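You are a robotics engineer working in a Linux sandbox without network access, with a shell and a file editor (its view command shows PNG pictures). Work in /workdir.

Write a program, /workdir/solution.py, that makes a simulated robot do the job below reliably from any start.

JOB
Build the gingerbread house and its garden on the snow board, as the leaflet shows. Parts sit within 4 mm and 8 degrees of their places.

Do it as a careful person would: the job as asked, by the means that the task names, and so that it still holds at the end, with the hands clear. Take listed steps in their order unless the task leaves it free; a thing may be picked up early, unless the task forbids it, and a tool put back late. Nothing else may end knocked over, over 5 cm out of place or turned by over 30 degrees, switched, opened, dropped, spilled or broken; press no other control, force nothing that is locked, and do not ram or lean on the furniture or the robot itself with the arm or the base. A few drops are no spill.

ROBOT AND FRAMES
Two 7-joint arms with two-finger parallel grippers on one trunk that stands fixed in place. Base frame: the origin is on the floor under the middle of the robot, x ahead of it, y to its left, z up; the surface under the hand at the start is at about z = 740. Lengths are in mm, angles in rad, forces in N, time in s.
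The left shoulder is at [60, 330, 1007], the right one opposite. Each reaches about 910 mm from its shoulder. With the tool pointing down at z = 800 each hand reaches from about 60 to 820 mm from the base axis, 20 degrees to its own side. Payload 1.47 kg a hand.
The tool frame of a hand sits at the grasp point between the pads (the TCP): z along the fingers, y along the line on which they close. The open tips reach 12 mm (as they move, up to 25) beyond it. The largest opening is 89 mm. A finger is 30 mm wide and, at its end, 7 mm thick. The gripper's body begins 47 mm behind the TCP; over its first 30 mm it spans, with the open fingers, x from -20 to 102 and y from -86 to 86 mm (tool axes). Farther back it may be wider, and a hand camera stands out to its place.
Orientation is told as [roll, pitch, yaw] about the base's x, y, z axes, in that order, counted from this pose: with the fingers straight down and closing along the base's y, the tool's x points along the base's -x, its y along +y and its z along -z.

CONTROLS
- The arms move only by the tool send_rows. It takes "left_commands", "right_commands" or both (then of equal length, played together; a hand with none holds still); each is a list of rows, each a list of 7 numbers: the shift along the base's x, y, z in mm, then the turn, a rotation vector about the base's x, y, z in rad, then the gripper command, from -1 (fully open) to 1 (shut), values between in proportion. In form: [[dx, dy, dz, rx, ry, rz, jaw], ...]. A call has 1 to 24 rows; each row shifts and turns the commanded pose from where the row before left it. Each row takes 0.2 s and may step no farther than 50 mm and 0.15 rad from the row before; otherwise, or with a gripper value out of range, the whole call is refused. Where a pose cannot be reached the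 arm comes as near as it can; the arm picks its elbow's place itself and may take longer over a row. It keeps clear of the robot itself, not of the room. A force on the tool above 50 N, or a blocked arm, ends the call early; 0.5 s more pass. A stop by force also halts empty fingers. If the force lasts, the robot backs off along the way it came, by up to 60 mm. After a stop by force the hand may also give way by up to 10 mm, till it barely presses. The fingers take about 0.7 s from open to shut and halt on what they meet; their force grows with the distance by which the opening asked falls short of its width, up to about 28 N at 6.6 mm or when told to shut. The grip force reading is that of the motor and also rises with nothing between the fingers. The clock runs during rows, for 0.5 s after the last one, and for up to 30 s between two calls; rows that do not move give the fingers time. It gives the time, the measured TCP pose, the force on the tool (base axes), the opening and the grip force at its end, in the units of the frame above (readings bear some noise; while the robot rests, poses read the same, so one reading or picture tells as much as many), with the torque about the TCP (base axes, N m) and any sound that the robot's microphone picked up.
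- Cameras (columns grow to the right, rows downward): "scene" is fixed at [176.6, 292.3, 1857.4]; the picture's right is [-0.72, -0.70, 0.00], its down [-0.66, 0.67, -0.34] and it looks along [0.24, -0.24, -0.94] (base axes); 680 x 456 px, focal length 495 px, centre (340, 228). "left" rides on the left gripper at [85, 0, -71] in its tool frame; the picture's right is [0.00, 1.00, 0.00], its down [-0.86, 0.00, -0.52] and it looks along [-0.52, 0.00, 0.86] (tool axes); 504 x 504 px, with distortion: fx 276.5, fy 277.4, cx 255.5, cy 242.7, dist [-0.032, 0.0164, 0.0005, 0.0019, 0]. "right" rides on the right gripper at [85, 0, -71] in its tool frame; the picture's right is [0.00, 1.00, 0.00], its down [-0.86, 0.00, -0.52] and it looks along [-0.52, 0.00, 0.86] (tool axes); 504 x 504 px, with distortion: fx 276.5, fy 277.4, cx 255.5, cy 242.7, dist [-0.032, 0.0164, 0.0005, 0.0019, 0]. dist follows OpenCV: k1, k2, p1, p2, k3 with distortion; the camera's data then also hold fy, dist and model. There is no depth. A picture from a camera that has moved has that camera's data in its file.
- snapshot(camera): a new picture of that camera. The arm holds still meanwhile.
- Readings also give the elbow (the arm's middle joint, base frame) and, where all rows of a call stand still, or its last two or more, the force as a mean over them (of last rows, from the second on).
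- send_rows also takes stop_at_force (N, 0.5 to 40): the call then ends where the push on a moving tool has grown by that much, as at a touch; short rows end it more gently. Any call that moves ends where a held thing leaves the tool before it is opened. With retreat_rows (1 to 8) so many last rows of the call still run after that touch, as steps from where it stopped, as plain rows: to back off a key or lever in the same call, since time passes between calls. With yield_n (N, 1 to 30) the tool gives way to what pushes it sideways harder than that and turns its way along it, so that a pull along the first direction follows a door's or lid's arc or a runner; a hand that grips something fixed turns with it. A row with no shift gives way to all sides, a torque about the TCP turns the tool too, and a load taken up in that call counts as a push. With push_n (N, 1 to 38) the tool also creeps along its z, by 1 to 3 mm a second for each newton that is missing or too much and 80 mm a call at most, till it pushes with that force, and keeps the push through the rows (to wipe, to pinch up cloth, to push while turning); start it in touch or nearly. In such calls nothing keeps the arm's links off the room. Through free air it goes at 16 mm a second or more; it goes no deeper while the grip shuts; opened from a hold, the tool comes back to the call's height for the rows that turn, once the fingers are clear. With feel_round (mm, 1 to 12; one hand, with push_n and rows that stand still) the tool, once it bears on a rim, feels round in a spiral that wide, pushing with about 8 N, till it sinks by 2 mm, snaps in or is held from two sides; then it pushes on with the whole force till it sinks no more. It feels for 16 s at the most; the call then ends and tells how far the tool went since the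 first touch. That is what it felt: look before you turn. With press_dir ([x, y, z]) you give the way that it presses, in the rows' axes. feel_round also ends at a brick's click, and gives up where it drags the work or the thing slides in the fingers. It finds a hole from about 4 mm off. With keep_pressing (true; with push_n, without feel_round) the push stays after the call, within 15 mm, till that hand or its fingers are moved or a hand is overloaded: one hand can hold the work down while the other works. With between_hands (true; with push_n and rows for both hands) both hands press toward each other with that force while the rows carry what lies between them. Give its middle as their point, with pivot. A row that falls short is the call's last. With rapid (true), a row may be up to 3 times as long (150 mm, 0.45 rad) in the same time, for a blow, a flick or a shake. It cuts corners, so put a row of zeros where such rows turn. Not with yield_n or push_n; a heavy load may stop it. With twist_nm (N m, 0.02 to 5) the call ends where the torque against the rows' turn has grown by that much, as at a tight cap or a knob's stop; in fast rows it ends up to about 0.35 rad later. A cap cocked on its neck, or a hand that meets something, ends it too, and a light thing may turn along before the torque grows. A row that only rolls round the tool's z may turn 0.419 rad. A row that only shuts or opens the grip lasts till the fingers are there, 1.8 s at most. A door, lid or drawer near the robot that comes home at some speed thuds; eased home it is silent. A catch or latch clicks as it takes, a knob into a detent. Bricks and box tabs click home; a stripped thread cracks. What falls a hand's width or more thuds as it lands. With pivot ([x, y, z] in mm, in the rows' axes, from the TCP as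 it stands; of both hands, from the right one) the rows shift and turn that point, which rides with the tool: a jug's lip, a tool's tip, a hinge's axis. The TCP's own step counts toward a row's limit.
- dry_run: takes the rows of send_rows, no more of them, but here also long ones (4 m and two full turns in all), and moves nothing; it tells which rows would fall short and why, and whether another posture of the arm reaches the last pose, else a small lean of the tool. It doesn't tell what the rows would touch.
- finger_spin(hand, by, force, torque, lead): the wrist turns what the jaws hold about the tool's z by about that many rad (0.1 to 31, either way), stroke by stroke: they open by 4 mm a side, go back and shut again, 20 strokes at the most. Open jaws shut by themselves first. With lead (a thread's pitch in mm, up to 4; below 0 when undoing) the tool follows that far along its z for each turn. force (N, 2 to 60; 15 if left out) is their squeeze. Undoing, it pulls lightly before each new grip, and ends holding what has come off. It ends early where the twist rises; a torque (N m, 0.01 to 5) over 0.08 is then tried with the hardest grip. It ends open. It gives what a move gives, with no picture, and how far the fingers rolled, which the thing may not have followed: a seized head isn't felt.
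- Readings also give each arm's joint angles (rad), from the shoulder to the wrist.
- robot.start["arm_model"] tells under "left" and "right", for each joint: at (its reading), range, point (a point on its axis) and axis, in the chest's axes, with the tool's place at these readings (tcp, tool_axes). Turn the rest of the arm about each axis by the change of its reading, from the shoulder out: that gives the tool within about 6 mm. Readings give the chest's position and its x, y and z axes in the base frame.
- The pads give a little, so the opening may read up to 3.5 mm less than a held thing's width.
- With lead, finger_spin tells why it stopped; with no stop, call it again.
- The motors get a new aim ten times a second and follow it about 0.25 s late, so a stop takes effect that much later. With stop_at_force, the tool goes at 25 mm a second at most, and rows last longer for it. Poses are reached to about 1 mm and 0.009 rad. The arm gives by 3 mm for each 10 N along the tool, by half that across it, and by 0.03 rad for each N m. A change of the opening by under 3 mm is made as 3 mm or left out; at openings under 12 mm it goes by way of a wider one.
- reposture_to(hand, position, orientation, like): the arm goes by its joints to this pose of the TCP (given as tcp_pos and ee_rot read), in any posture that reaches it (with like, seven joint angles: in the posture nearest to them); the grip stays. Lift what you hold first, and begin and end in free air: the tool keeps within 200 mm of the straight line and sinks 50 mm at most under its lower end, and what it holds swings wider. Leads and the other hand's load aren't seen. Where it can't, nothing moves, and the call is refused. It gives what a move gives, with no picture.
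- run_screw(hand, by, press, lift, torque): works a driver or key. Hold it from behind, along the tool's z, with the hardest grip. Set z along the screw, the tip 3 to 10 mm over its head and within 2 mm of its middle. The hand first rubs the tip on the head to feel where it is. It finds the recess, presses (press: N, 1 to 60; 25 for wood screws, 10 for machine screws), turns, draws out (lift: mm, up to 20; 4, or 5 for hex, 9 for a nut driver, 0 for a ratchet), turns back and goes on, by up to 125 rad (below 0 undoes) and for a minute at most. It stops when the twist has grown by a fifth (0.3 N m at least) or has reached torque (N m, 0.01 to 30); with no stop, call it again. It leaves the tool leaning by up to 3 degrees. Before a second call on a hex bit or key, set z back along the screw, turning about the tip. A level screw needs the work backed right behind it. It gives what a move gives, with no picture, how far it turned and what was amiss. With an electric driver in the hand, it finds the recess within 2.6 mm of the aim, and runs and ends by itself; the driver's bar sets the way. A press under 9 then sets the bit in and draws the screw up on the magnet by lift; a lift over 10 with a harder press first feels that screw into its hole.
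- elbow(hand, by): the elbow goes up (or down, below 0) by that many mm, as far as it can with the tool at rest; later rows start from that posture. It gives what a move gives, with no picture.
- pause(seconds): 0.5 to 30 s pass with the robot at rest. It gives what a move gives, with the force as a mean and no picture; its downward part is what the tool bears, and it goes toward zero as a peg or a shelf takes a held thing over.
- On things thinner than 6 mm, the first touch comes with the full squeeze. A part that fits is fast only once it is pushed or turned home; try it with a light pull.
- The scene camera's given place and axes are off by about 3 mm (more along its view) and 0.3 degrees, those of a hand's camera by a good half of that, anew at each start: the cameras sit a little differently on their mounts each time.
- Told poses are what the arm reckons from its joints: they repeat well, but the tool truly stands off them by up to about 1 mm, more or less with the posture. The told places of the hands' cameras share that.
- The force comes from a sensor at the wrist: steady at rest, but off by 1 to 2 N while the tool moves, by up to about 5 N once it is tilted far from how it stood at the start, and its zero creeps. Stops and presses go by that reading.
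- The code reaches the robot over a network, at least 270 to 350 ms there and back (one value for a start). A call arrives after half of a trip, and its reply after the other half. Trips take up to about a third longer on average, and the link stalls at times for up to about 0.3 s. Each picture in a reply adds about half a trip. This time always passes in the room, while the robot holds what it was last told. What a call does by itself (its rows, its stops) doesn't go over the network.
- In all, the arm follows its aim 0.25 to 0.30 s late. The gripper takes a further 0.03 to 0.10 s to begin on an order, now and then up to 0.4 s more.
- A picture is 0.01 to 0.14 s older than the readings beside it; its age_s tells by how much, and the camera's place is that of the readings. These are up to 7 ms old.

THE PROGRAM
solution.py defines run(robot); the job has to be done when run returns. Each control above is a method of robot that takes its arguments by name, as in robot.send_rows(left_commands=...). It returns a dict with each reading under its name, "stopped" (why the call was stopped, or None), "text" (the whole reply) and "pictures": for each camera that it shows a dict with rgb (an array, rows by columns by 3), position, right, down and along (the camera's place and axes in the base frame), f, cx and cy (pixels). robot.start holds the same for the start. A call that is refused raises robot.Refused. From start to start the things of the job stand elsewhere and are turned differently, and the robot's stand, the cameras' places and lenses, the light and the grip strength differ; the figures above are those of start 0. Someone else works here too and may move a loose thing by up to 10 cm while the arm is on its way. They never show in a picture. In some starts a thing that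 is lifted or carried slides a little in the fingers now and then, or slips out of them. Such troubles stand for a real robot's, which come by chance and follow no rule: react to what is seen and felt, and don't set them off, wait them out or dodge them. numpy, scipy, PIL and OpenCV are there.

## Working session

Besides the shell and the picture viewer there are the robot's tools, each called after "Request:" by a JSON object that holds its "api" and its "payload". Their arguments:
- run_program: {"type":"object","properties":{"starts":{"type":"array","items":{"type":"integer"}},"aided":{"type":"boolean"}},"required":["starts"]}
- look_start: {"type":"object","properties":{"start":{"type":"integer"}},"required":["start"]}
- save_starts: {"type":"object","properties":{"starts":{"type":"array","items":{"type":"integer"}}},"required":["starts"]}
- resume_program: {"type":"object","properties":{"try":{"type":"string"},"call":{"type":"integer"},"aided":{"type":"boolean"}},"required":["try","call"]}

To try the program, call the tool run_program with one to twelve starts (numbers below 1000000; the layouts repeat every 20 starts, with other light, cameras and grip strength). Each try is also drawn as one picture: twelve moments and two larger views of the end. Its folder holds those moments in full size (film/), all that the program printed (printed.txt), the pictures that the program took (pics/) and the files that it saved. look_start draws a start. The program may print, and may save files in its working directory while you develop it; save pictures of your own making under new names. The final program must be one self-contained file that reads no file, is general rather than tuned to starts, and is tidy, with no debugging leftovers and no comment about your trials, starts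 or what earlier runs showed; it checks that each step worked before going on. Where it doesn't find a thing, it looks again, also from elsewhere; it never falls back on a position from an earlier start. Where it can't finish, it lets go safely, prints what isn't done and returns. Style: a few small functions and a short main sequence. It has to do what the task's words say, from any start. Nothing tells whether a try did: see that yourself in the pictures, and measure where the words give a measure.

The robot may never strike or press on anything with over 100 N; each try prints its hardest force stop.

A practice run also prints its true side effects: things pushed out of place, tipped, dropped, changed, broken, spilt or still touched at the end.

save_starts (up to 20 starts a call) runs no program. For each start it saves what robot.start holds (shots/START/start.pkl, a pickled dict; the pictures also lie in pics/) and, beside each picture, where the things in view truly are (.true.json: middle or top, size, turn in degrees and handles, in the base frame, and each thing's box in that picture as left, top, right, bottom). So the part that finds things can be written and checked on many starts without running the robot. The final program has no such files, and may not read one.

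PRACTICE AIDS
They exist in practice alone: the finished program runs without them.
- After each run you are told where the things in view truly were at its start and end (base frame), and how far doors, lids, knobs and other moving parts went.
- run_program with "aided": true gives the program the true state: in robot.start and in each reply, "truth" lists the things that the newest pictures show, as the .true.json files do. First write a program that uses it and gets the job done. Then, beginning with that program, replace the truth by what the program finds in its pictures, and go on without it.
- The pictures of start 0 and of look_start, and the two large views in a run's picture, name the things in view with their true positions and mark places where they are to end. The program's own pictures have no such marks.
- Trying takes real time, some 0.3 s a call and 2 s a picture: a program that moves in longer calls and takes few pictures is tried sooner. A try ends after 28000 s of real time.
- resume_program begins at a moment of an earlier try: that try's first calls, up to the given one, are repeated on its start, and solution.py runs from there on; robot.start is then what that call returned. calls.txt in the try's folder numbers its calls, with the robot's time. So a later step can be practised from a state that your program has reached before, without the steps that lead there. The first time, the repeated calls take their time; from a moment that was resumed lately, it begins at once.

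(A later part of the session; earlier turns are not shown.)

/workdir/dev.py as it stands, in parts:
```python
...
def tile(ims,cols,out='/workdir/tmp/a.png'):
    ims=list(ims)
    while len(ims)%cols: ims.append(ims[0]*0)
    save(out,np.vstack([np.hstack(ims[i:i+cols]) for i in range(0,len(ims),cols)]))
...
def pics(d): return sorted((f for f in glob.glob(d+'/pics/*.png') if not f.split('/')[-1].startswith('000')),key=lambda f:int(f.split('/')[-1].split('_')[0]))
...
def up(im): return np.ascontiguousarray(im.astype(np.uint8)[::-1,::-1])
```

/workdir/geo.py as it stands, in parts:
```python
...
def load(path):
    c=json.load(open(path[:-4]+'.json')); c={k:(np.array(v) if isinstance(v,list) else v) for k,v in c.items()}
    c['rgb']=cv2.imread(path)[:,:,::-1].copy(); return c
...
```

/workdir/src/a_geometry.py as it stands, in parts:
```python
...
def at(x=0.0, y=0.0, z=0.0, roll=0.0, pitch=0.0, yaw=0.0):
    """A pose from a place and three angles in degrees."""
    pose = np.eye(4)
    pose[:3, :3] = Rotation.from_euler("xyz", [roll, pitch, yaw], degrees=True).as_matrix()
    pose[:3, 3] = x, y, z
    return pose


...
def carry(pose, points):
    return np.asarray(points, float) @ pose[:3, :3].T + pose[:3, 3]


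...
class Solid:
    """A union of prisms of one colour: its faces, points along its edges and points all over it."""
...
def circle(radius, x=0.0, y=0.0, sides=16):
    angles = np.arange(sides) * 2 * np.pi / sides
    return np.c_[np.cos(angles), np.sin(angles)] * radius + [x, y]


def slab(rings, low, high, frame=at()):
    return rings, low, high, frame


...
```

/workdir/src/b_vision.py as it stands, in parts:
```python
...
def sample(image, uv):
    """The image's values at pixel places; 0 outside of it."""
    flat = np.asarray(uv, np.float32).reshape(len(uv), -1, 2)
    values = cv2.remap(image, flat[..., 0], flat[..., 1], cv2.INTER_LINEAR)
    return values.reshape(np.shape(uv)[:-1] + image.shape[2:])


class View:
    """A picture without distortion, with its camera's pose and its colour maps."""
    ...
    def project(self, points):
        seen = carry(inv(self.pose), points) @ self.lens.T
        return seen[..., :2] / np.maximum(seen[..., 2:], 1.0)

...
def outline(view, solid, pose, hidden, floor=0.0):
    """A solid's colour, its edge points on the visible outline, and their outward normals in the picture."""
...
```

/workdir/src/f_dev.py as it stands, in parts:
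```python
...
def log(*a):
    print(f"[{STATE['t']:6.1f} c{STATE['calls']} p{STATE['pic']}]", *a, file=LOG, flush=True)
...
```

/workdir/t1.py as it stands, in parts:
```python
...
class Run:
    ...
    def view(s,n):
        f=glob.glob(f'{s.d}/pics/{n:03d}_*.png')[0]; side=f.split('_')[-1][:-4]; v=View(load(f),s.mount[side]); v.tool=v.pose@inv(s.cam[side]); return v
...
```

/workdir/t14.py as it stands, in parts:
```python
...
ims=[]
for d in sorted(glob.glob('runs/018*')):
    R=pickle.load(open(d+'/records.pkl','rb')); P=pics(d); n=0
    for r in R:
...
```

View /workdir/tmp/a.png

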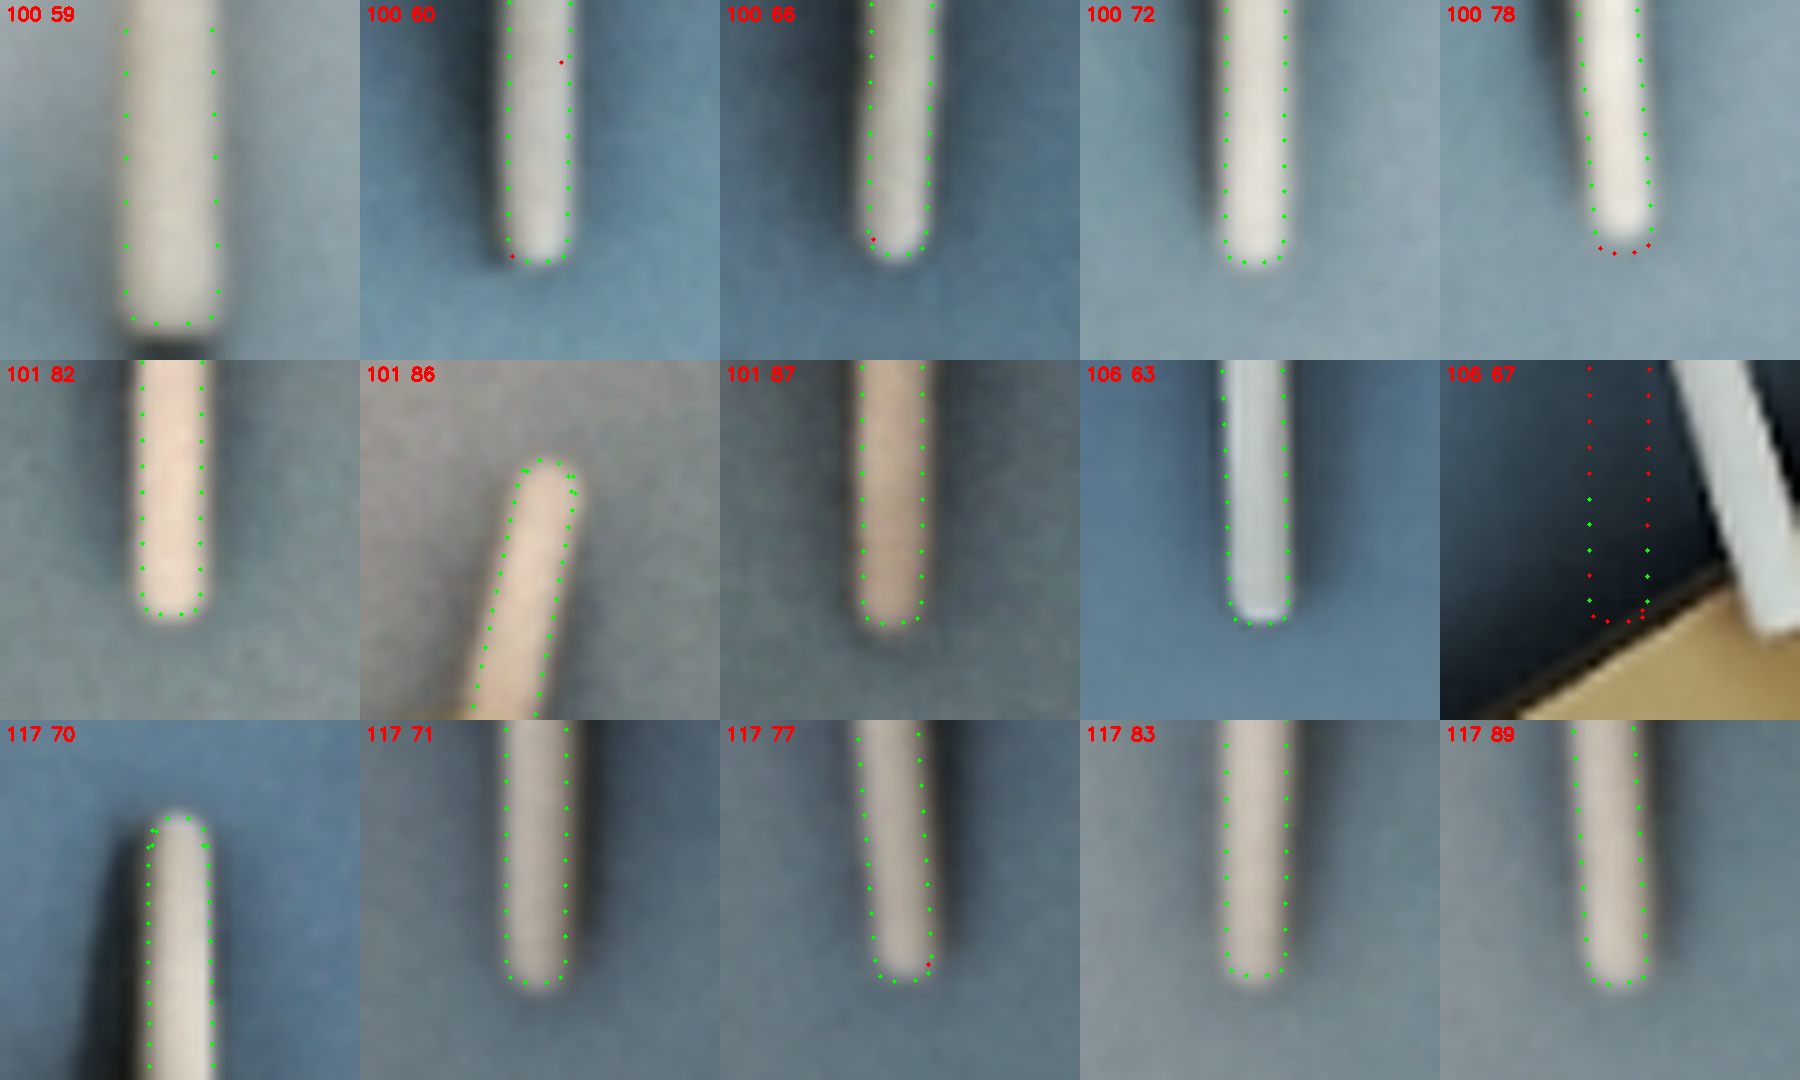

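```bash
cd /workdir && cat > t15.py <<'E'
from dev import *
STICK2=Solid("white", slab([circle(2.5)], -44, -12),spacing=1)
HOLE=Solid("black", slab([circle(3.3)],0,0),spacing=0.5)
def footing(view, solid, pose, hidden, reach):
    _, points, normals = outline(view, solid, pose, hidden)
    height = points[:, 2] - points[:, 2].min()
    points, normals, height = (a[height < 15] for a in (points, normals, height))
    shifts = np.mgrid[-reach:reach:0.2, -reach:reach:0.2, 0:1].reshape(3, -1).T
    uv = view.project(points + shifts[:, None] * (1 - height / 44)[:, None])
    light = np.log(cv2.GaussianBlur(view.rgb[..., 2], (0, 0), 0.6) + 8)
    rise = np.tanh(2*(sample(light, uv + 1.2*normals) - sample(light, uv - 1.2*normals)))
    sides = np.abs(normals[:, 0]) > 0.8
    groups = [np.abs(rise[:, sides & (normals[:,0]>0)]).mean(1), np.abs(rise[:, sides & (normals[:,0]<0)]).mean(1), rise[:, ~sides].mean(1).clip(0)]
    groups = [np.nan_to_num(g) for g in groups]
    score = (groups[0]+groups[1]+0.02)*(groups[2]+0.005) / (1 + (shifts ** 2).sum(1) / reach**2)
    k=score.argmax(); footing.uv=uv[k]; footing.g=np.round([g[k] for g in groups],2)
    return shifts[k]
ims=[]
for d in sorted(glob.glob('runs/018*')):
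    R=pickle.load(open(d+'/records.pkl','rb')); P=pics(d)
    for i,r in enumerate(R):
        if 'lolli' in r['name'] and r['prior'][2,3]>795 and r['prior'][2,3]<815:
            b=R[i-1]; v=View(load(P[r['pic']-1])); v.pose=r['view']; hid=np.zeros((504,504),np.float32)
            u,w=v.project(carry(r['prior'],[[0,0,-44]]))[0].round().astype(int)
            t=time.time(); s=footing(v,STICK2,r['prior'],hid,12); a=footing.uv; g=footing.g
            hs=footing(v,HOLE,b['pose']@at(-27 if 'red' in r['name'] else 27,-80),hid,2.5); c=footing.uv
            print(d[-3:],r['pic'],(r['prior'][:3,:3].T@s).round(1),g,(r['prior'][:3,:3].T@hs).round(1),footing.g,round(time.time()-t,2))
            im=v.rgb[w-20:w+25,u-22:u+23]; g=np.percentile(im,90); im=(im/g*220).clip(0,255)
            im=cv2.resize(up(im),None,fx=5,fy=5,interpolation=cv2.INTER_CUBIC)
            for x,y in np.r_[a[::2],c[::4]]: cv2.circle(im,(int((u+22-x+.5)*5),int((w+24-y+.5)*5)),1,(0,255,0),-1)
            cv2.putText(im,d[-3:]+' '+str(r['pic']),(5,20),0,.6,(255,0,0),2); ims.append(im)
tile(ims,8); print(len(ims))
E
python3 t15.py
```

```text
100 62 [ 1.  1. -0.] [0.45 0.78 0.74] [ 0.3  0.4 -0. ] [0.62 0.87 0.72] 0.14
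100 63 [-1.3  1.5  0. ] [0.54 0.78 0.73] [ 0.4  0.  -0. ] [0.53 0.44 0.77] 0.08
100 64 [-1.6  2.3  0. ] [0.5  0.81 0.68] [ 0.6 -0.1 -0. ] [0.64 0.64 0.82] 0.1
100 65 [-2.8  2.6  0. ] [0.59 0.81 0.76] [ 0.7  0.  -0. ] [0.63 0.41 0.76] 0.08
100 68 [ 2.1  1.6 -0. ] [0.41 0.77 0.79] [ 0.1 -0.3 -0. ] [0.72 0.57 0.84] 0.08
100 69 [0.6 2.7 0. ] [0.5  0.7  0.73] [ 0.3 -0.1 -0. ] [0.78 0.75 0.88] 0.09
100 70 [-0.6  3.8 -0. ] [0.49 0.61 0.67] [ 0.3 -0.1 -0. ] [0.72 0.82 0.9 ] 0.09
100 71 [-1.7  5.7  0. ] [0.44 0.73 0.71] [ 0.2 -0.3 -0. ] [0.79 0.68 0.89] 0.08
100 74 [-0.1 -1.   0. ] [0.19 0.25 0.46] [ 0.4 -0.1 -0. ] [0.7  0.23 0.46] 0.08
100 75 [-2.4 -0.8  0. ] [0.21 0.3  0.51] [ 0.5  0.9 -0. ] [0.68 0.34 0.62] 0.08
100 76 [ 6.9  5.6 -0. ] [0.13 0.36 0.69] [ 0.4  0.3 -0. ] [0.66 0.19 0.55] 0.08
100 77 [ 6.9  5.5 -0. ] [0.12 0.26 0.63] [ 0.   0.1 -0. ] [0.65 0.49 0.49] 0.08
100 80 [4.2 0.4 0. ] [0.2  0.31 0.42] [ 0.1 -0.   0. ] [0.86 0.19 0.5 ] 0.07
100 81 [ 3. -1.  0.] [0.16 0.25 0.51] [ 0.3  0.5 -0. ] [0.76 0.21 0.6 ] 0.08
101 84 [ 3.7 -1.  -0. ] [0.09 0.61 0.34] [-0.3  1.1 -0. ] [0.53 0.75 0.68] 0.08
101 89 [-0.4 -0.2  0. ] [0.32 0.49 0.63] [ 0.5  0.1 -0. ] [0.79 0.33 0.56] 0.08
106 65 [ 3.  0. -0.] [0.96 0.86 0.91] [ 0.3  0.1 -0. ] [0.91 0.91 0.97] 0.12
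106 69 [4.9 4.1 0. ] [0.32 0.2  0.93] [ 0.5 -0.2  0. ] [0.78 0.93 0.93] 0.08
117 73 [-3.5 -1.1  0. ] [0.64 0.4  0.66] [ 0.1 -0.3  0. ] [0.12 0.82 0.67] 0.08
117 74 [-4.2 -1.5 -0. ] [0.62 0.44 0.47] [-0.  -0.1 -0. ] [0.04 0.81 0.69] 0.08
117 75 [-5.3 -1.1  0. ] [0.68 0.51 0.53] [ 0.3  0.1 -0. ] [0.07 0.81 0.63] 0.08
117 76 [-8.7 -3.  -0. ] [0.69 0.51 0.39] [ 0.   0.1 -0. ] [0.22 0.86 0.53] 0.08
117 79 [-0.7 -1.9 -0. ] [0.6  0.31 0.62] [-0.1  0.  -0. ] [0.26 0.92 0.62] 0.08
117 80 [-2.  -3.2  0. ] [0.56 0.43 0.61] [-0.  -0.1  0. ] [0.13 0.9  0.48] 0.08
117 81 [-2.5 -3.5  0. ] [0.7  0.48 0.59] [-0.2 -0.3  0. ] [0.32 0.8  0.37] 0.07
117 82 [-6.2 -4.8 -0. ] [0.61 0.46 0.45] [-0.  -0.4 -0. ] [0.22 0.79 0.34] 0.08
117 85 [-1.4  0.2 -0. ] [0.84 0.85 0.81] [-0.4 -0.8  0. ] [0.5  0.81 0.58] 0.08
117 86 [-2.3 -0.8  0. ] [0.83 0.7  0.74] [-0.2 -0.7  0. ] [0.59 0.83 0.62] 0.07
117 87 [-4.8 -1.7  0. ] [0.79 0.8  0.75] [ 0.   0.5 -0. ] [0.64 0.68 0.54] 0.08
117 88 [-7.5 -2.4  0. ] [0.76 0.78 0.6 ] [-0.2 -0.7  0. ] [0.59 0.78 0.5 ] 0.07
117 91 [-0.7 -0.5 -0. ] [0.84 0.76 0.78] [-0.4 -0.8  0. ] [0.49 0.85 0.58] 0.07
31
```

View /workdir/tmp/a.png

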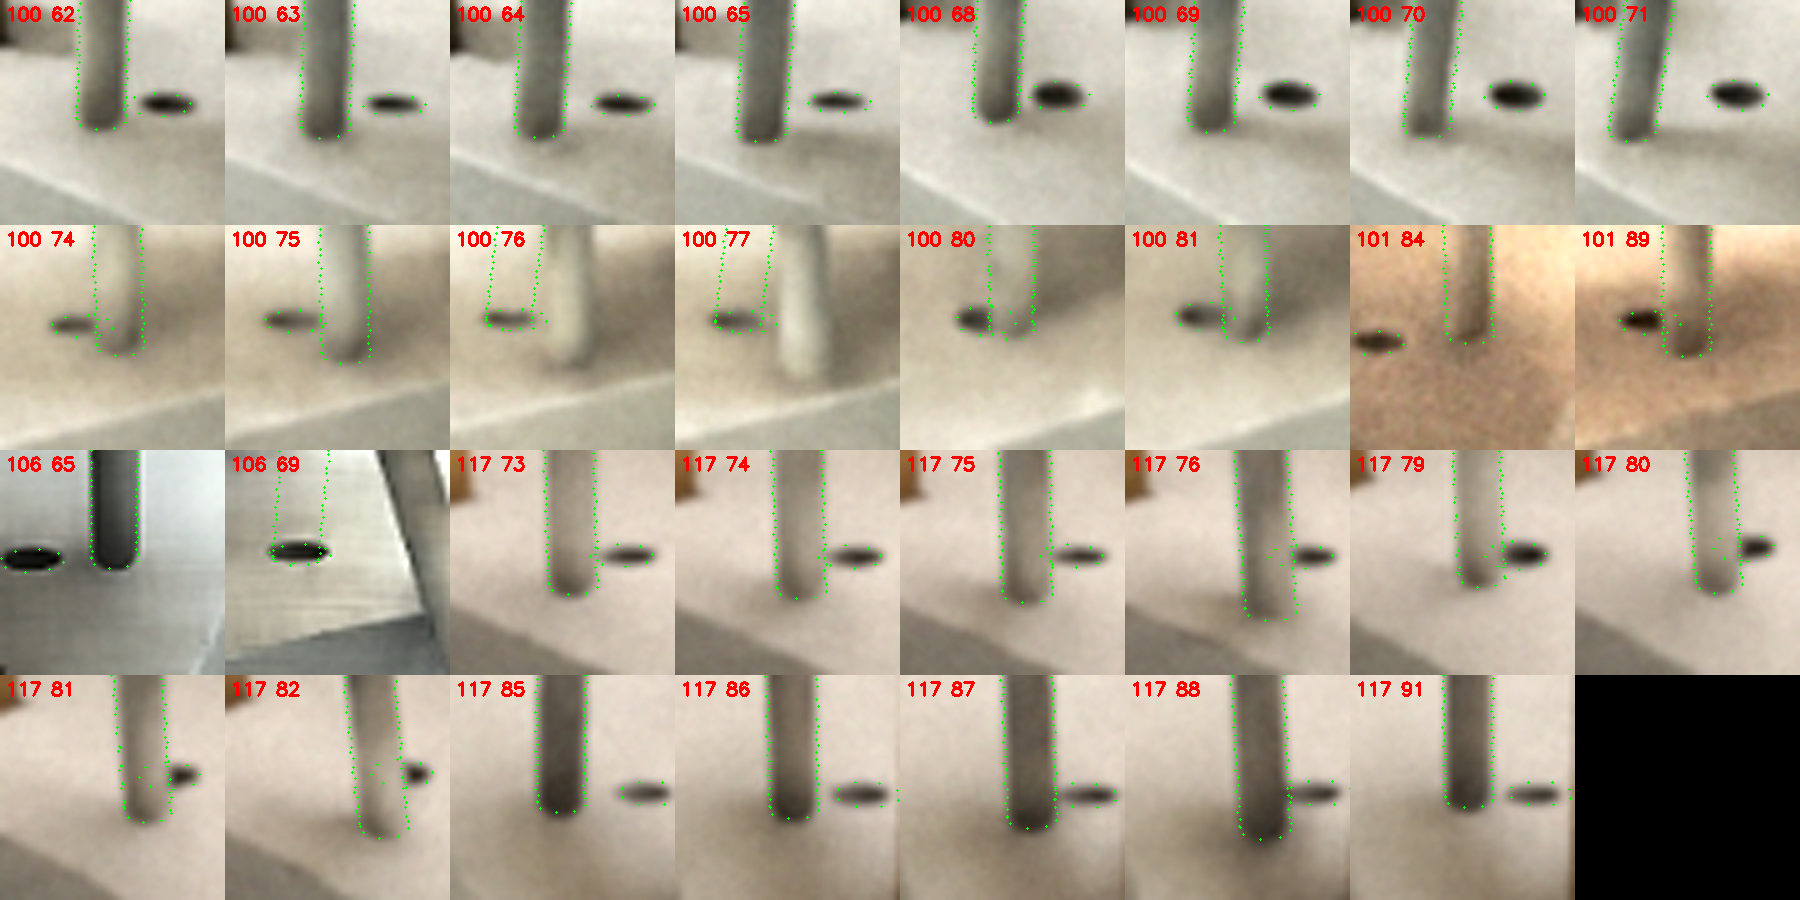

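```bash
cd /workdir && wc -l src/*.py && cat src/a_geometry.py src/b_vision.py
```

```text
  167 src/a_geometry.py
  192 src/b_vision.py
  163 src/c_arm.py
  134 src/d_things.py
  408 src/e_job.py
   51 src/f_dev.py
 1115 total
"""Builds the gingerbread house and its garden on the snow board, in the leaflet's order.

Poses are 4x4 matrices in the base frame (mm).  Every thing has a small solid model.  It is
first found by its colours and then measured by fitting its outline to a hand camera's picture.
"""
from contextlib import suppress

import cv2
import numpy as np
from scipy.spatial.transform import Rotation

# ---------------------------------------------------------------- poses

inv = np.linalg.inv
DOWN = np.diag([-1.0, 1.0, -1.0, 1.0])


def at(x=0.0, y=0.0, z=0.0, roll=0.0, pitch=0.0, yaw=0.0):
    """A pose from a place and three angles in degrees."""
    pose = np.eye(4)
    pose[:3, :3] = Rotation.from_euler("xyz", [roll, pitch, yaw], degrees=True).as_matrix()
    pose[:3, 3] = x, y, z
    return pose


def from_vector(v):
    """A pose from a shift and a rotation vector."""
    pose = np.eye(4)
    pose[:3, :3], pose[:3, 3] = cv2.Rodrigues(np.array(v[3:], float))[0], v[:3]
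    return pose


def between(a, b):
    """The shift and the rotation vector, in base axes, that lead from pose a to pose b."""
    turn = Rotation.from_matrix(b[:3, :3] @ a[:3, :3].T).as_rotvec()
    return np.r_[b[:3, 3] - a[:3, 3], turn]


def apart(a, b):
    """How far two poses differ, in mm and in degrees."""
    v = between(a, b)
    return np.linalg.norm(v[:3]), np.degrees(np.linalg.norm(v[3:]))


def carry(pose, points):
    return np.asarray(points, float) @ pose[:3, :3].T + pose[:3, 3]


def lifted(pose, height):
    return at(z=height) @ pose


def heading(pose):
    return np.degrees(np.arctan2(pose[1, 0], pose[0, 0]))


def level(pose, z):
    """The same place and heading, standing upright at height z."""
    return at(*pose[:2, 3], z, yaw=heading(pose))


# ---------------------------------------------------------------- solid models

class Solid:
    """A union of prisms of one colour: its faces, points along its edges and points all over it."""

    def __init__(self, colour, *prisms, spacing=2.0):
        self.colour, self.faces, edges = colour, [], []
        for rings, low, high, frame in prisms:
            caps = [[carry(frame, np.c_[r, np.full(len(r), h)]) for r in rings] for h in (low, high)]
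            self.faces += caps if high > low else caps[:1]
            for a, b in zip(*caps):
                a2, b2 = np.roll(a, -1, 0), np.roll(b, -1, 0)
                edges += zip(a, a2)
                if high > low:
                    edges += [*zip(b, b2), *zip(a, b)]
                    self.faces += [[np.array(quad)] for quad in zip(a, a2, b2, b)]
        points, tangents = [], []
        for a, b in edges:
            length = np.linalg.norm(b - a)
            count = max(1, int(length / spacing))
            points += [a + (b - a) * (i + 0.5) / count for i in range(count)]
            tangents += [(b - a) / length] * count
        self.points, self.tangents = np.array(points), np.array(tangents)
        self.middle = (self.points.min(0) + self.points.max(0)) / 2
        shrink = np.random.default_rng(0).uniform(0, 0.9, (len(points), 1)) ** 0.3
        self.inside = self.middle + (self.points - self.middle) * shrink


def rectangle(width, depth, x=0.0, y=0.0):
    return np.array([[-1, -1], [1, -1], [1, 1], [-1, 1]]) * [width / 2, depth / 2] + [x, y]


def circle(radius, x=0.0, y=0.0, sides=16):
    angles = np.arange(sides) * 2 * np.pi / sides
    return np.c_[np.cos(angles), np.sin(angles)] * radius + [x, y]


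def slab(rings, low, high, frame=at()):
    return rings, low, high, frame


def box(x0, y0, z0, x1, y1, z1):
    return slab([rectangle(x1 - x0, y1 - y0, (x0 + x1) / 2, (y0 + y1) / 2)], z0, z1)


def plate(colour, half):
    """A standing biscuit from the right half of its outline: x along it, y through it, z up."""
    half = np.array(half, float)
    other = half[::-1][half[::-1, 0] > 0] * [-1, 1]
    return Solid(colour, slab([np.r_[half, other]], -3, 3, at(roll=90)))


def ball(colour, radius=11.0):
    heights = np.sin(np.radians(np.arange(7.5, 90, 15))) * radius
    return Solid(colour, *(slab([circle(np.sqrt(radius ** 2 - h ** 2))], -h, h) for h in heights), spacing=4)


TABLE_Z, BOARD_Z, RACK_Z = 740.0, 760.0, 758.0

GABLE = plate("ginger", [(58, 0), (60, 2), (60, 74.5), (49.3, 85), (47, 82), (47, 41), (39, 41), (39, 82),
                         (36.5, 85), (36.5, 98), (31, 103.5), (35, 109), (35.5, 115), (30, 120.5),
                         (25, 120), (19.5, 115), (0, 134.5)])
WALL = plate("ginger", [(38.7, 0), (41.2, 2.5), (41.2, 30), (48.8, 30), (48.8, 2.5), (51.3, 0), (62, 0), (62, 60)])
DOOR = plate("chocolate", [(14, 0), (16, 2), (16, 44), (14.8, 50.1), (11.3, 55.3), (6.1, 58.8), (0, 60)])
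LOWER_TREE = plate("green", [(21.8, 0), (21.8, 13), (28.8, 13), (18, 32), (22.5, 32), (12, 55), (6.3, 55),
                             (3.8, 52.5), (3.8, 33.5)])
UPPER_TREE = plate("green", [(3.8, 21), (3.8, 3), (6.3, 0), (28.8, 0), (18.5, 19), (22.5, 19), (12.5, 39.5),
                             (15.5, 39.5), (0, 68)])
FENCE = plate("wood", [(30, 0), (32, 2), (32, 36), (24, 44), (16, 36), (8, 44), (0, 36)])
ROOF = Solid("ginger", slab([rectangle(140, 100), *(rectangle(11, 17.5, x, 13.5) for x in (-45, 45))], 0, 6))
KNOB = Solid("pink", slab([circle(9, 0, 4.5)], 6, 22))
CANE = Solid("striped", slab([circle(6)], -65, 65, at(pitch=90)))
STICK = Solid("white", slab([circle(2.2, sides=8)], -44, -12))
SLOTS = [(121.2, 0, -22), (121.2, 0, 68), (33.2, 0, -35), (45.2, -113, -22), (45.2, 113, -22),
         (65.2, -85, -82), (65.2, 85, -82)]
BOARD = Solid("snow", slab([rectangle(296, 200, 0, -2), *(rectangle(w, 7.6, x, y) for w, x, y in SLOTS),
                            circle(2.8, -27, -80, 8), circle(2.8, 27, -80, 8)], 0, 0))
BOARD_SIDES = Solid("not gold", box(-148, -102, -12.5, 148, 98, 0))
GARDEN_RACK = Solid("wood", box(-100, -80, -18, 100, 80, 0), spacing=4)
WALL_RACK = Solid("baked", box(-75, -76, -18, 75, 76, 0), spacing=4)
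LEAFLET = Solid("white", slab([rectangle(420, 297, 0, 148.5)], 0, 0, at(roll=62)), spacing=4)
DRAWINGS = carry(at(roll=62), [(x + dx, y + dy, 0) for x, y in [(-145, 45), (-20, 55), (126, 55), (-145, 135), (-45, 135),
                                                                (55, 135), (155, 135), (53, 228), (160, 228)]
                               for dx, dy in circle(12, sides=6)])
PAD = np.array([(15.7, -22), (15.7, 11), (14.4, 12.3), (-14.4, 12.3), (-15.7, 11), (-15.7, -22)])
OPEN_PADS = Solid("black", *(slab([PAD], y, y + 6.8, at(roll=90)) for y in (-52, 45.2)), spacing=1)


def fingertip(width):
    """How far the fingers reach beyond the tool point at this opening."""
    return np.sqrt(55 ** 2 - (width / 2 - 8.9) ** 2) - 29.7


def hand_boxes(width):
    """The hand in tool axes as boxes (low corner, high corner): pads, links, body, camera and wrist."""
    y, z = width / 2, fingertip(width)
    finger = np.array([(-15.7, y, z - 35, 15.7, y + 7, z), (-9, y, z - 45, 9, y + 12.5, z - 7),
                       (-15, y, -50, 15, y + 22, z - 40), (-13, y, -75, 13, y + 49, z - 60)])
    mirrored = finger[:, [0, 4, 2, 3, 1, 5]] * [1, -1, 1, 1, -1, 1]
    body = [(-24, -50, -60, 24, 50, -46), (-37, -50, -150, 37, 50, -58), (-60, -20, -115, -37, 20, -80),
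            (72, -24, -97, 110, 24, -62), (-55, -55, -300, 55, 55, -150)]
    return np.array([row for pair in zip(finger, mirrored) for row in pair] + body)


def hand_solid(width, first=0):
    return Solid("black", *(box(*corners) for corners in hand_boxes(width)[first:-2]), spacing=500)

# ---------------------------------------------------------------- pictures

HUES = {"blue": (-0.14, 0.09), "neutral": (0.02, -0.01), "ginger": (0.44, -0.42), "wood": (0.19, -0.44),
        "green": (-0.45, -0.65), "red": (0.87, -0.09), "yellow": (0.07, -0.88), "pink": (0.28, 0.07)}


def ramp(value, low, high):
    return np.clip((value - low) / (high - low), 0, 1)


def colour_maps(rgb):
    """For each material, how much each pixel looks like it (0 to 1)."""
    smooth = cv2.GaussianBlur(rgb, (0, 0), 0.7) + 6
    red, blue = (np.log(smooth[..., i] / smooth[..., 1]) for i in (0, 2))
    gaps = np.array([np.hypot(red - r, blue - b) for r, b in HUES.values()])
    odds = np.exp((gaps.min(0) - gaps) / 0.035)
    value, pale = smooth.max(2), smooth.min(2)
    maps = dict(zip(HUES, odds / odds.sum(0) * ramp(value, 25, 45)))
    maps["white"] = maps["neutral"] * ramp(value, 85, 125)
    maps["black"] = ramp(value, 85, 50) * ramp(np.abs(red - blue), 0.35, 0.2)
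    maps["snow"] = maps["white"] * ramp(pale / cv2.dilate(pale, np.ones((11, 11))), 0.65, 0.87)
    maps["not gold"] = 1 - maps["yellow"]
    maps["striped"] = maps["white"] + maps["red"] + maps["pink"]
    maps["chocolate"] = ramp(red, 0.12, 0.22) * ramp(value, 135, 105) * ramp(red + blue, -0.2, -0.08)
    maps["baked"] = maps["ginger"] + maps["wood"]
    maps["rosy"] = maps["red"] + maps["pink"]
    maps["printed"] = maps["baked"] + maps["rosy"]
    return {name: m.astype(np.float32) for name, m in maps.items()}


def sample(image, uv):
    """The image's values at pixel places; 0 outside of it."""
    flat = np.asarray(uv, np.float32).reshape(len(uv), -1, 2)
    values = cv2.remap(image, flat[..., 0], flat[..., 1], cv2.INTER_LINEAR)
    return values.reshape(np.shape(uv)[:-1] + image.shape[2:])


class View:
    """A picture without distortion, with its camera's pose and its colour maps."""

    def __init__(self, picture, gains=1.0, mount=at()):
        f = picture["f"]
        self.lens = np.array([[f, 0, picture["cx"]], [0, picture.get("fy", f), picture["cy"]], [0, 0, 1]])
        rgb = (picture["rgb"] * gains).astype(np.float32)
        grid = cv2.initUndistortRectifyMap(self.lens, np.array(picture.get("dist", [0.0] * 5), float), None,
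                                           self.lens, rgb.shape[1::-1], cv2.CV_32FC1)
        self.rgb = cv2.remap(rgb, *grid, cv2.INTER_CUBIC, borderMode=cv2.BORDER_REPLICATE).clip(0, 255)
        self.maps = colour_maps(self.rgb)
        axes = np.array([picture["right"], picture["down"], picture["along"]]).T
        self.pose = from_vector(np.r_[picture["position"], Rotation.from_matrix(axes).as_rotvec()]) @ mount

    def project(self, points):
        seen = carry(inv(self.pose), points) @ self.lens.T
        return seen[..., :2] / np.maximum(seen[..., 2:], 1.0)

    def cover(self, bodies, scale=1):
        """A mask of the pixels that the (solid, pose) pairs fill."""
        mask = np.zeros(np.array(self.rgb.shape[:2]) * scale, np.uint8)
        for solid, pose in bodies:
            to_camera = inv(self.pose) @ pose
            for face in solid.faces:
                rings = [carry(to_camera, ring) @ self.lens.T for ring in face]
                if rings[0][:, 2].min() > 5:
                    corners = [((r[:, :2] / r[:, 2:] + 0.5) * scale - 0.5) * 16 for r in rings]
                    cv2.fillPoly(mask, [c.round().astype(np.int32) for c in corners], 1, shift=4)
        return mask.astype(np.float32)

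    def hidden_by(self, bodies):
        return cv2.dilate(self.cover(bodies), np.ones((7, 7)))


def outline(view, solid, pose, hidden, floor=0.0):
    """A solid's colour, its edge points on the visible outline, and their outward normals in the picture."""
    points = carry(pose, solid.points)
    uv = view.project(points)
    along = view.project(points + 0.5 * solid.tangents @ pose[:3, :3].T) - uv
    length = np.linalg.norm(along, axis=1, keepdims=True) + 1e-9
    normals = along[:, ::-1] * [1, -1] / length
    filled = view.cover([(solid, pose)], 3)
    inward = np.subtract(*(sample(filled, (uv + s * normals) * 3 + 1) for s in (-0.9, 0.9)))
    keep = (uv > 8).all(1) & (uv < np.array(view.rgb.shape[1::-1]) - 9).all(1) & (points[:, 2] > floor)
    keep &= (np.abs(inward) > 0.8) & (length[:, 0] > 0.05) & (sample(hidden, uv) == 0)
    return solid.colour, points[keep], (normals * np.sign(inward)[:, None])[keep]


def edge_offsets(view, colour, uv, normals, reach):
    """How far along each normal the colour ends, and whether it clearly does.  Close by, any edge will do."""
    steps = np.arange(-reach - 3, reach + 3.1, 0.5)
    line = uv[:, None] + normals[:, None] * steps[:, None]
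    kernel = np.array([[1, 1, 1, 1, 1, 0, 0, 0, -1, -1, -1, -1, -1]], np.float32) / 5
    drop = cv2.filter2D(sample(view.maps[colour], line), -1, kernel)[:, 6:-6]
    if reach <= 3:
        change = cv2.filter2D(np.log(sample(view.rgb, line) + 8), -1, kernel)[:, 6:-6]
        drop = np.maximum(drop, 0.8 * np.tanh(2.5 * np.linalg.norm(change, axis=2)))
    best = np.argmax(drop - 0.25 * np.abs(steps[6:-6]) / max(reach, 6), axis=1)
    offsets, span = steps[6:-6][best], np.arange(-2.5, 2.6, 0.5)
    clear = drop[np.arange(len(uv)), best] > 0.4
    for _ in range(2):
        rgb = sample(view.rgb, uv[:, None] + normals[:, None] * (offsets[:, None] + span)[..., None])
        contrast = rgb[:, 0] - rgb[:, -1]
        share = ((rgb - rgb[:, -1:]) * contrast[:, None]).sum(2) / ((contrast ** 2).sum(1)[:, None] + 1)
        offsets = offsets + np.clip((share[:, 1:-1].sum(1) + 0.5) * 0.5 - 2.5, -1, 1)
    return offsets, clear & (np.linalg.norm(contrast, axis=1) > 10)


def fit(view, outlines, frame, slack, reach=10, squash=0.0):
    """The rigid motion that brings outlines onto a picture's edges, and the share of them that it confirms.

    slack holds how far they may be off along (mm) and about (degrees) the axes of frame,
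    and squash by what part they may have given along its y.
    """
    outlines = [o for o in outlines if len(o[1])]
    slack = np.r_[slack[:3], np.radians(slack[3:]), squash, 0.3] + 1e-9
    state = np.zeros(8)  # the shift, the turn, the squash, and how much blur widens the outline

    def pixels(points, state):
        return view.project(carry(frame @ from_vector(state[:6]) @ np.diag([1, 1 + state[6], 1, 1]) @ inv(frame), points))

    for span in (reach, reach, max(3, reach // 2), 3, 2):
        rows, offsets = [np.zeros((0, 8))], [[]]
        for colour, points, normals in outlines:
            uv = pixels(points, state)
            found, clear = edge_offsets(view, colour, uv, normals, span)
            slopes = [((pixels(points, state + d) - uv) * normals).sum(1) / 1e-4 for d in np.eye(7, 8) * 1e-4]
            rows.append(np.c_[np.transpose(slopes), np.ones(len(uv))][clear])
            offsets.append(found[clear] - state[7])
        rows, offsets, step = np.vstack(rows) * slack, np.concatenate(offsets), np.zeros(8)
        for width in np.geomspace(span, max(0.35, span / 8), 8):
            weights = 0.15 / width ** 2 / (1 + ((offsets - rows @ step) / width) ** 2) ** 2
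            step = np.linalg.solve(rows.T * weights @ rows + np.eye(8), rows.T * weights @ offsets - state / slack)
        state += step * slack
    fit.state, fit.total, fit.outlines = state, sum(len(o[1]) for o in outlines), [(c, pixels(p, state), n) for c, p, n in outlines]  # DEV
    confirmed = (np.abs(offsets - rows @ step) < 1).sum()
    return frame @ from_vector(state[:6]) @ inv(frame), confirmed / max(sum(len(o[1]) for o in outlines), 30)


def white_balance(rgb):
    """The gains that make the palest pixels grey."""
    pale = rgb.min(2)
    white = rgb[pale >= np.percentile(pale, 92)].mean(0)
    return white.mean() / white


def camera_offset(view, tool):
    """The camera's offset from its told place, from where its picture shows the open pads."""
    hidden = view.hidden_by([(hand_solid(89, first=2), tool)])
    motion, share = fit(view, [outline(view, OPEN_PADS, tool, hidden)], view.pose, [2, 2, 3, 0, 0, 0.2], reach=14)
    return inv(motion @ view.pose) @ view.pose, share


def turned(points, yaw):
    cos, sin = np.cos(yaw), np.sin(yaw)
    return cos * points[..., 0] - sin * points[..., 1], sin * points[..., 0] + cos * points[..., 1]


def likeness(view, maps, marks, places):
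    """How well the picture shows the marks, for each place (x, y, yaw) of a thing."""
    scores = []
    for colour, points in marks.items():
        x, y = turned(points, places[:, 2:])
        world = np.stack(np.broadcast_arrays(places[:, :1] + x, places[:, 1:2] + y, points[:, 2]), -1)
        scores.append(sample(maps[colour], view.project(world)).mean(1))
    return np.prod(np.add(scores, 0.02), 0) ** (1 / len(marks))


def guesses(view, chance, points, random, count=6000):
    """Places (x, y, yaw) that put one of the points on a pixel of its colour."""
    rows, columns = np.nonzero(chance >= min(0.5, chance.max()))
    pixels, points = random.choice(np.c_[columns, rows, np.ones(len(rows))], count), random.choice(points, count)
    rays, yaw = pixels @ inv(view.lens).T @ view.pose[:3, :3].T, random.uniform(-np.pi, np.pi, count)
    spots = view.pose[:3, 3] + rays * ((points[:, 2] - view.pose[2, 3]) / np.minimum(rays[:, 2], -0.01))[:, None]
    return np.c_[spots[:, :2] - np.transpose(turned(points, yaw)), yaw]


def search(view, hidden, marks, near, radius):
    """The likeliest place of a thing on the floor plan, within a radius, and its score.

    marks holds, by colour, points in the thing's own plan with their heights over the floor.
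    """
    random = np.random.default_rng(0)
    maps = {colour: np.where(hidden > 0, np.float32(0.1), view.maps[colour]) for colour in marks}
    size = np.ptp(marks["blue"][:, :2], axis=0).max() / 2
    places = [guesses(view, maps[colour], marks[colour], random) for colour in marks if colour != "blue"]
    places = np.vstack([[[*near, 0]] * 80, *(p[np.hypot(*(p[:, :2] - near).T) < radius][:2000] for p in places)])
    places = places[np.argsort(-likeness(view, maps, marks, places))[:80]]
    for spread in np.geomspace(0.3, 0.01, 12):
        trials = places[:, None] + random.normal(0, spread, (80, 9, 3)) * [size, size, 1] * (np.arange(9) > 0)[:, None]
        scores = likeness(view, maps, marks, trials.reshape(-1, 3)).reshape(80, 9)
        places = trials[np.arange(80), scores.argmax(1)]
    x, y, yaw = places[scores.max(1).argmax()]
    return at(x, y, yaw=np.degrees(yaw)), scores.max()
```

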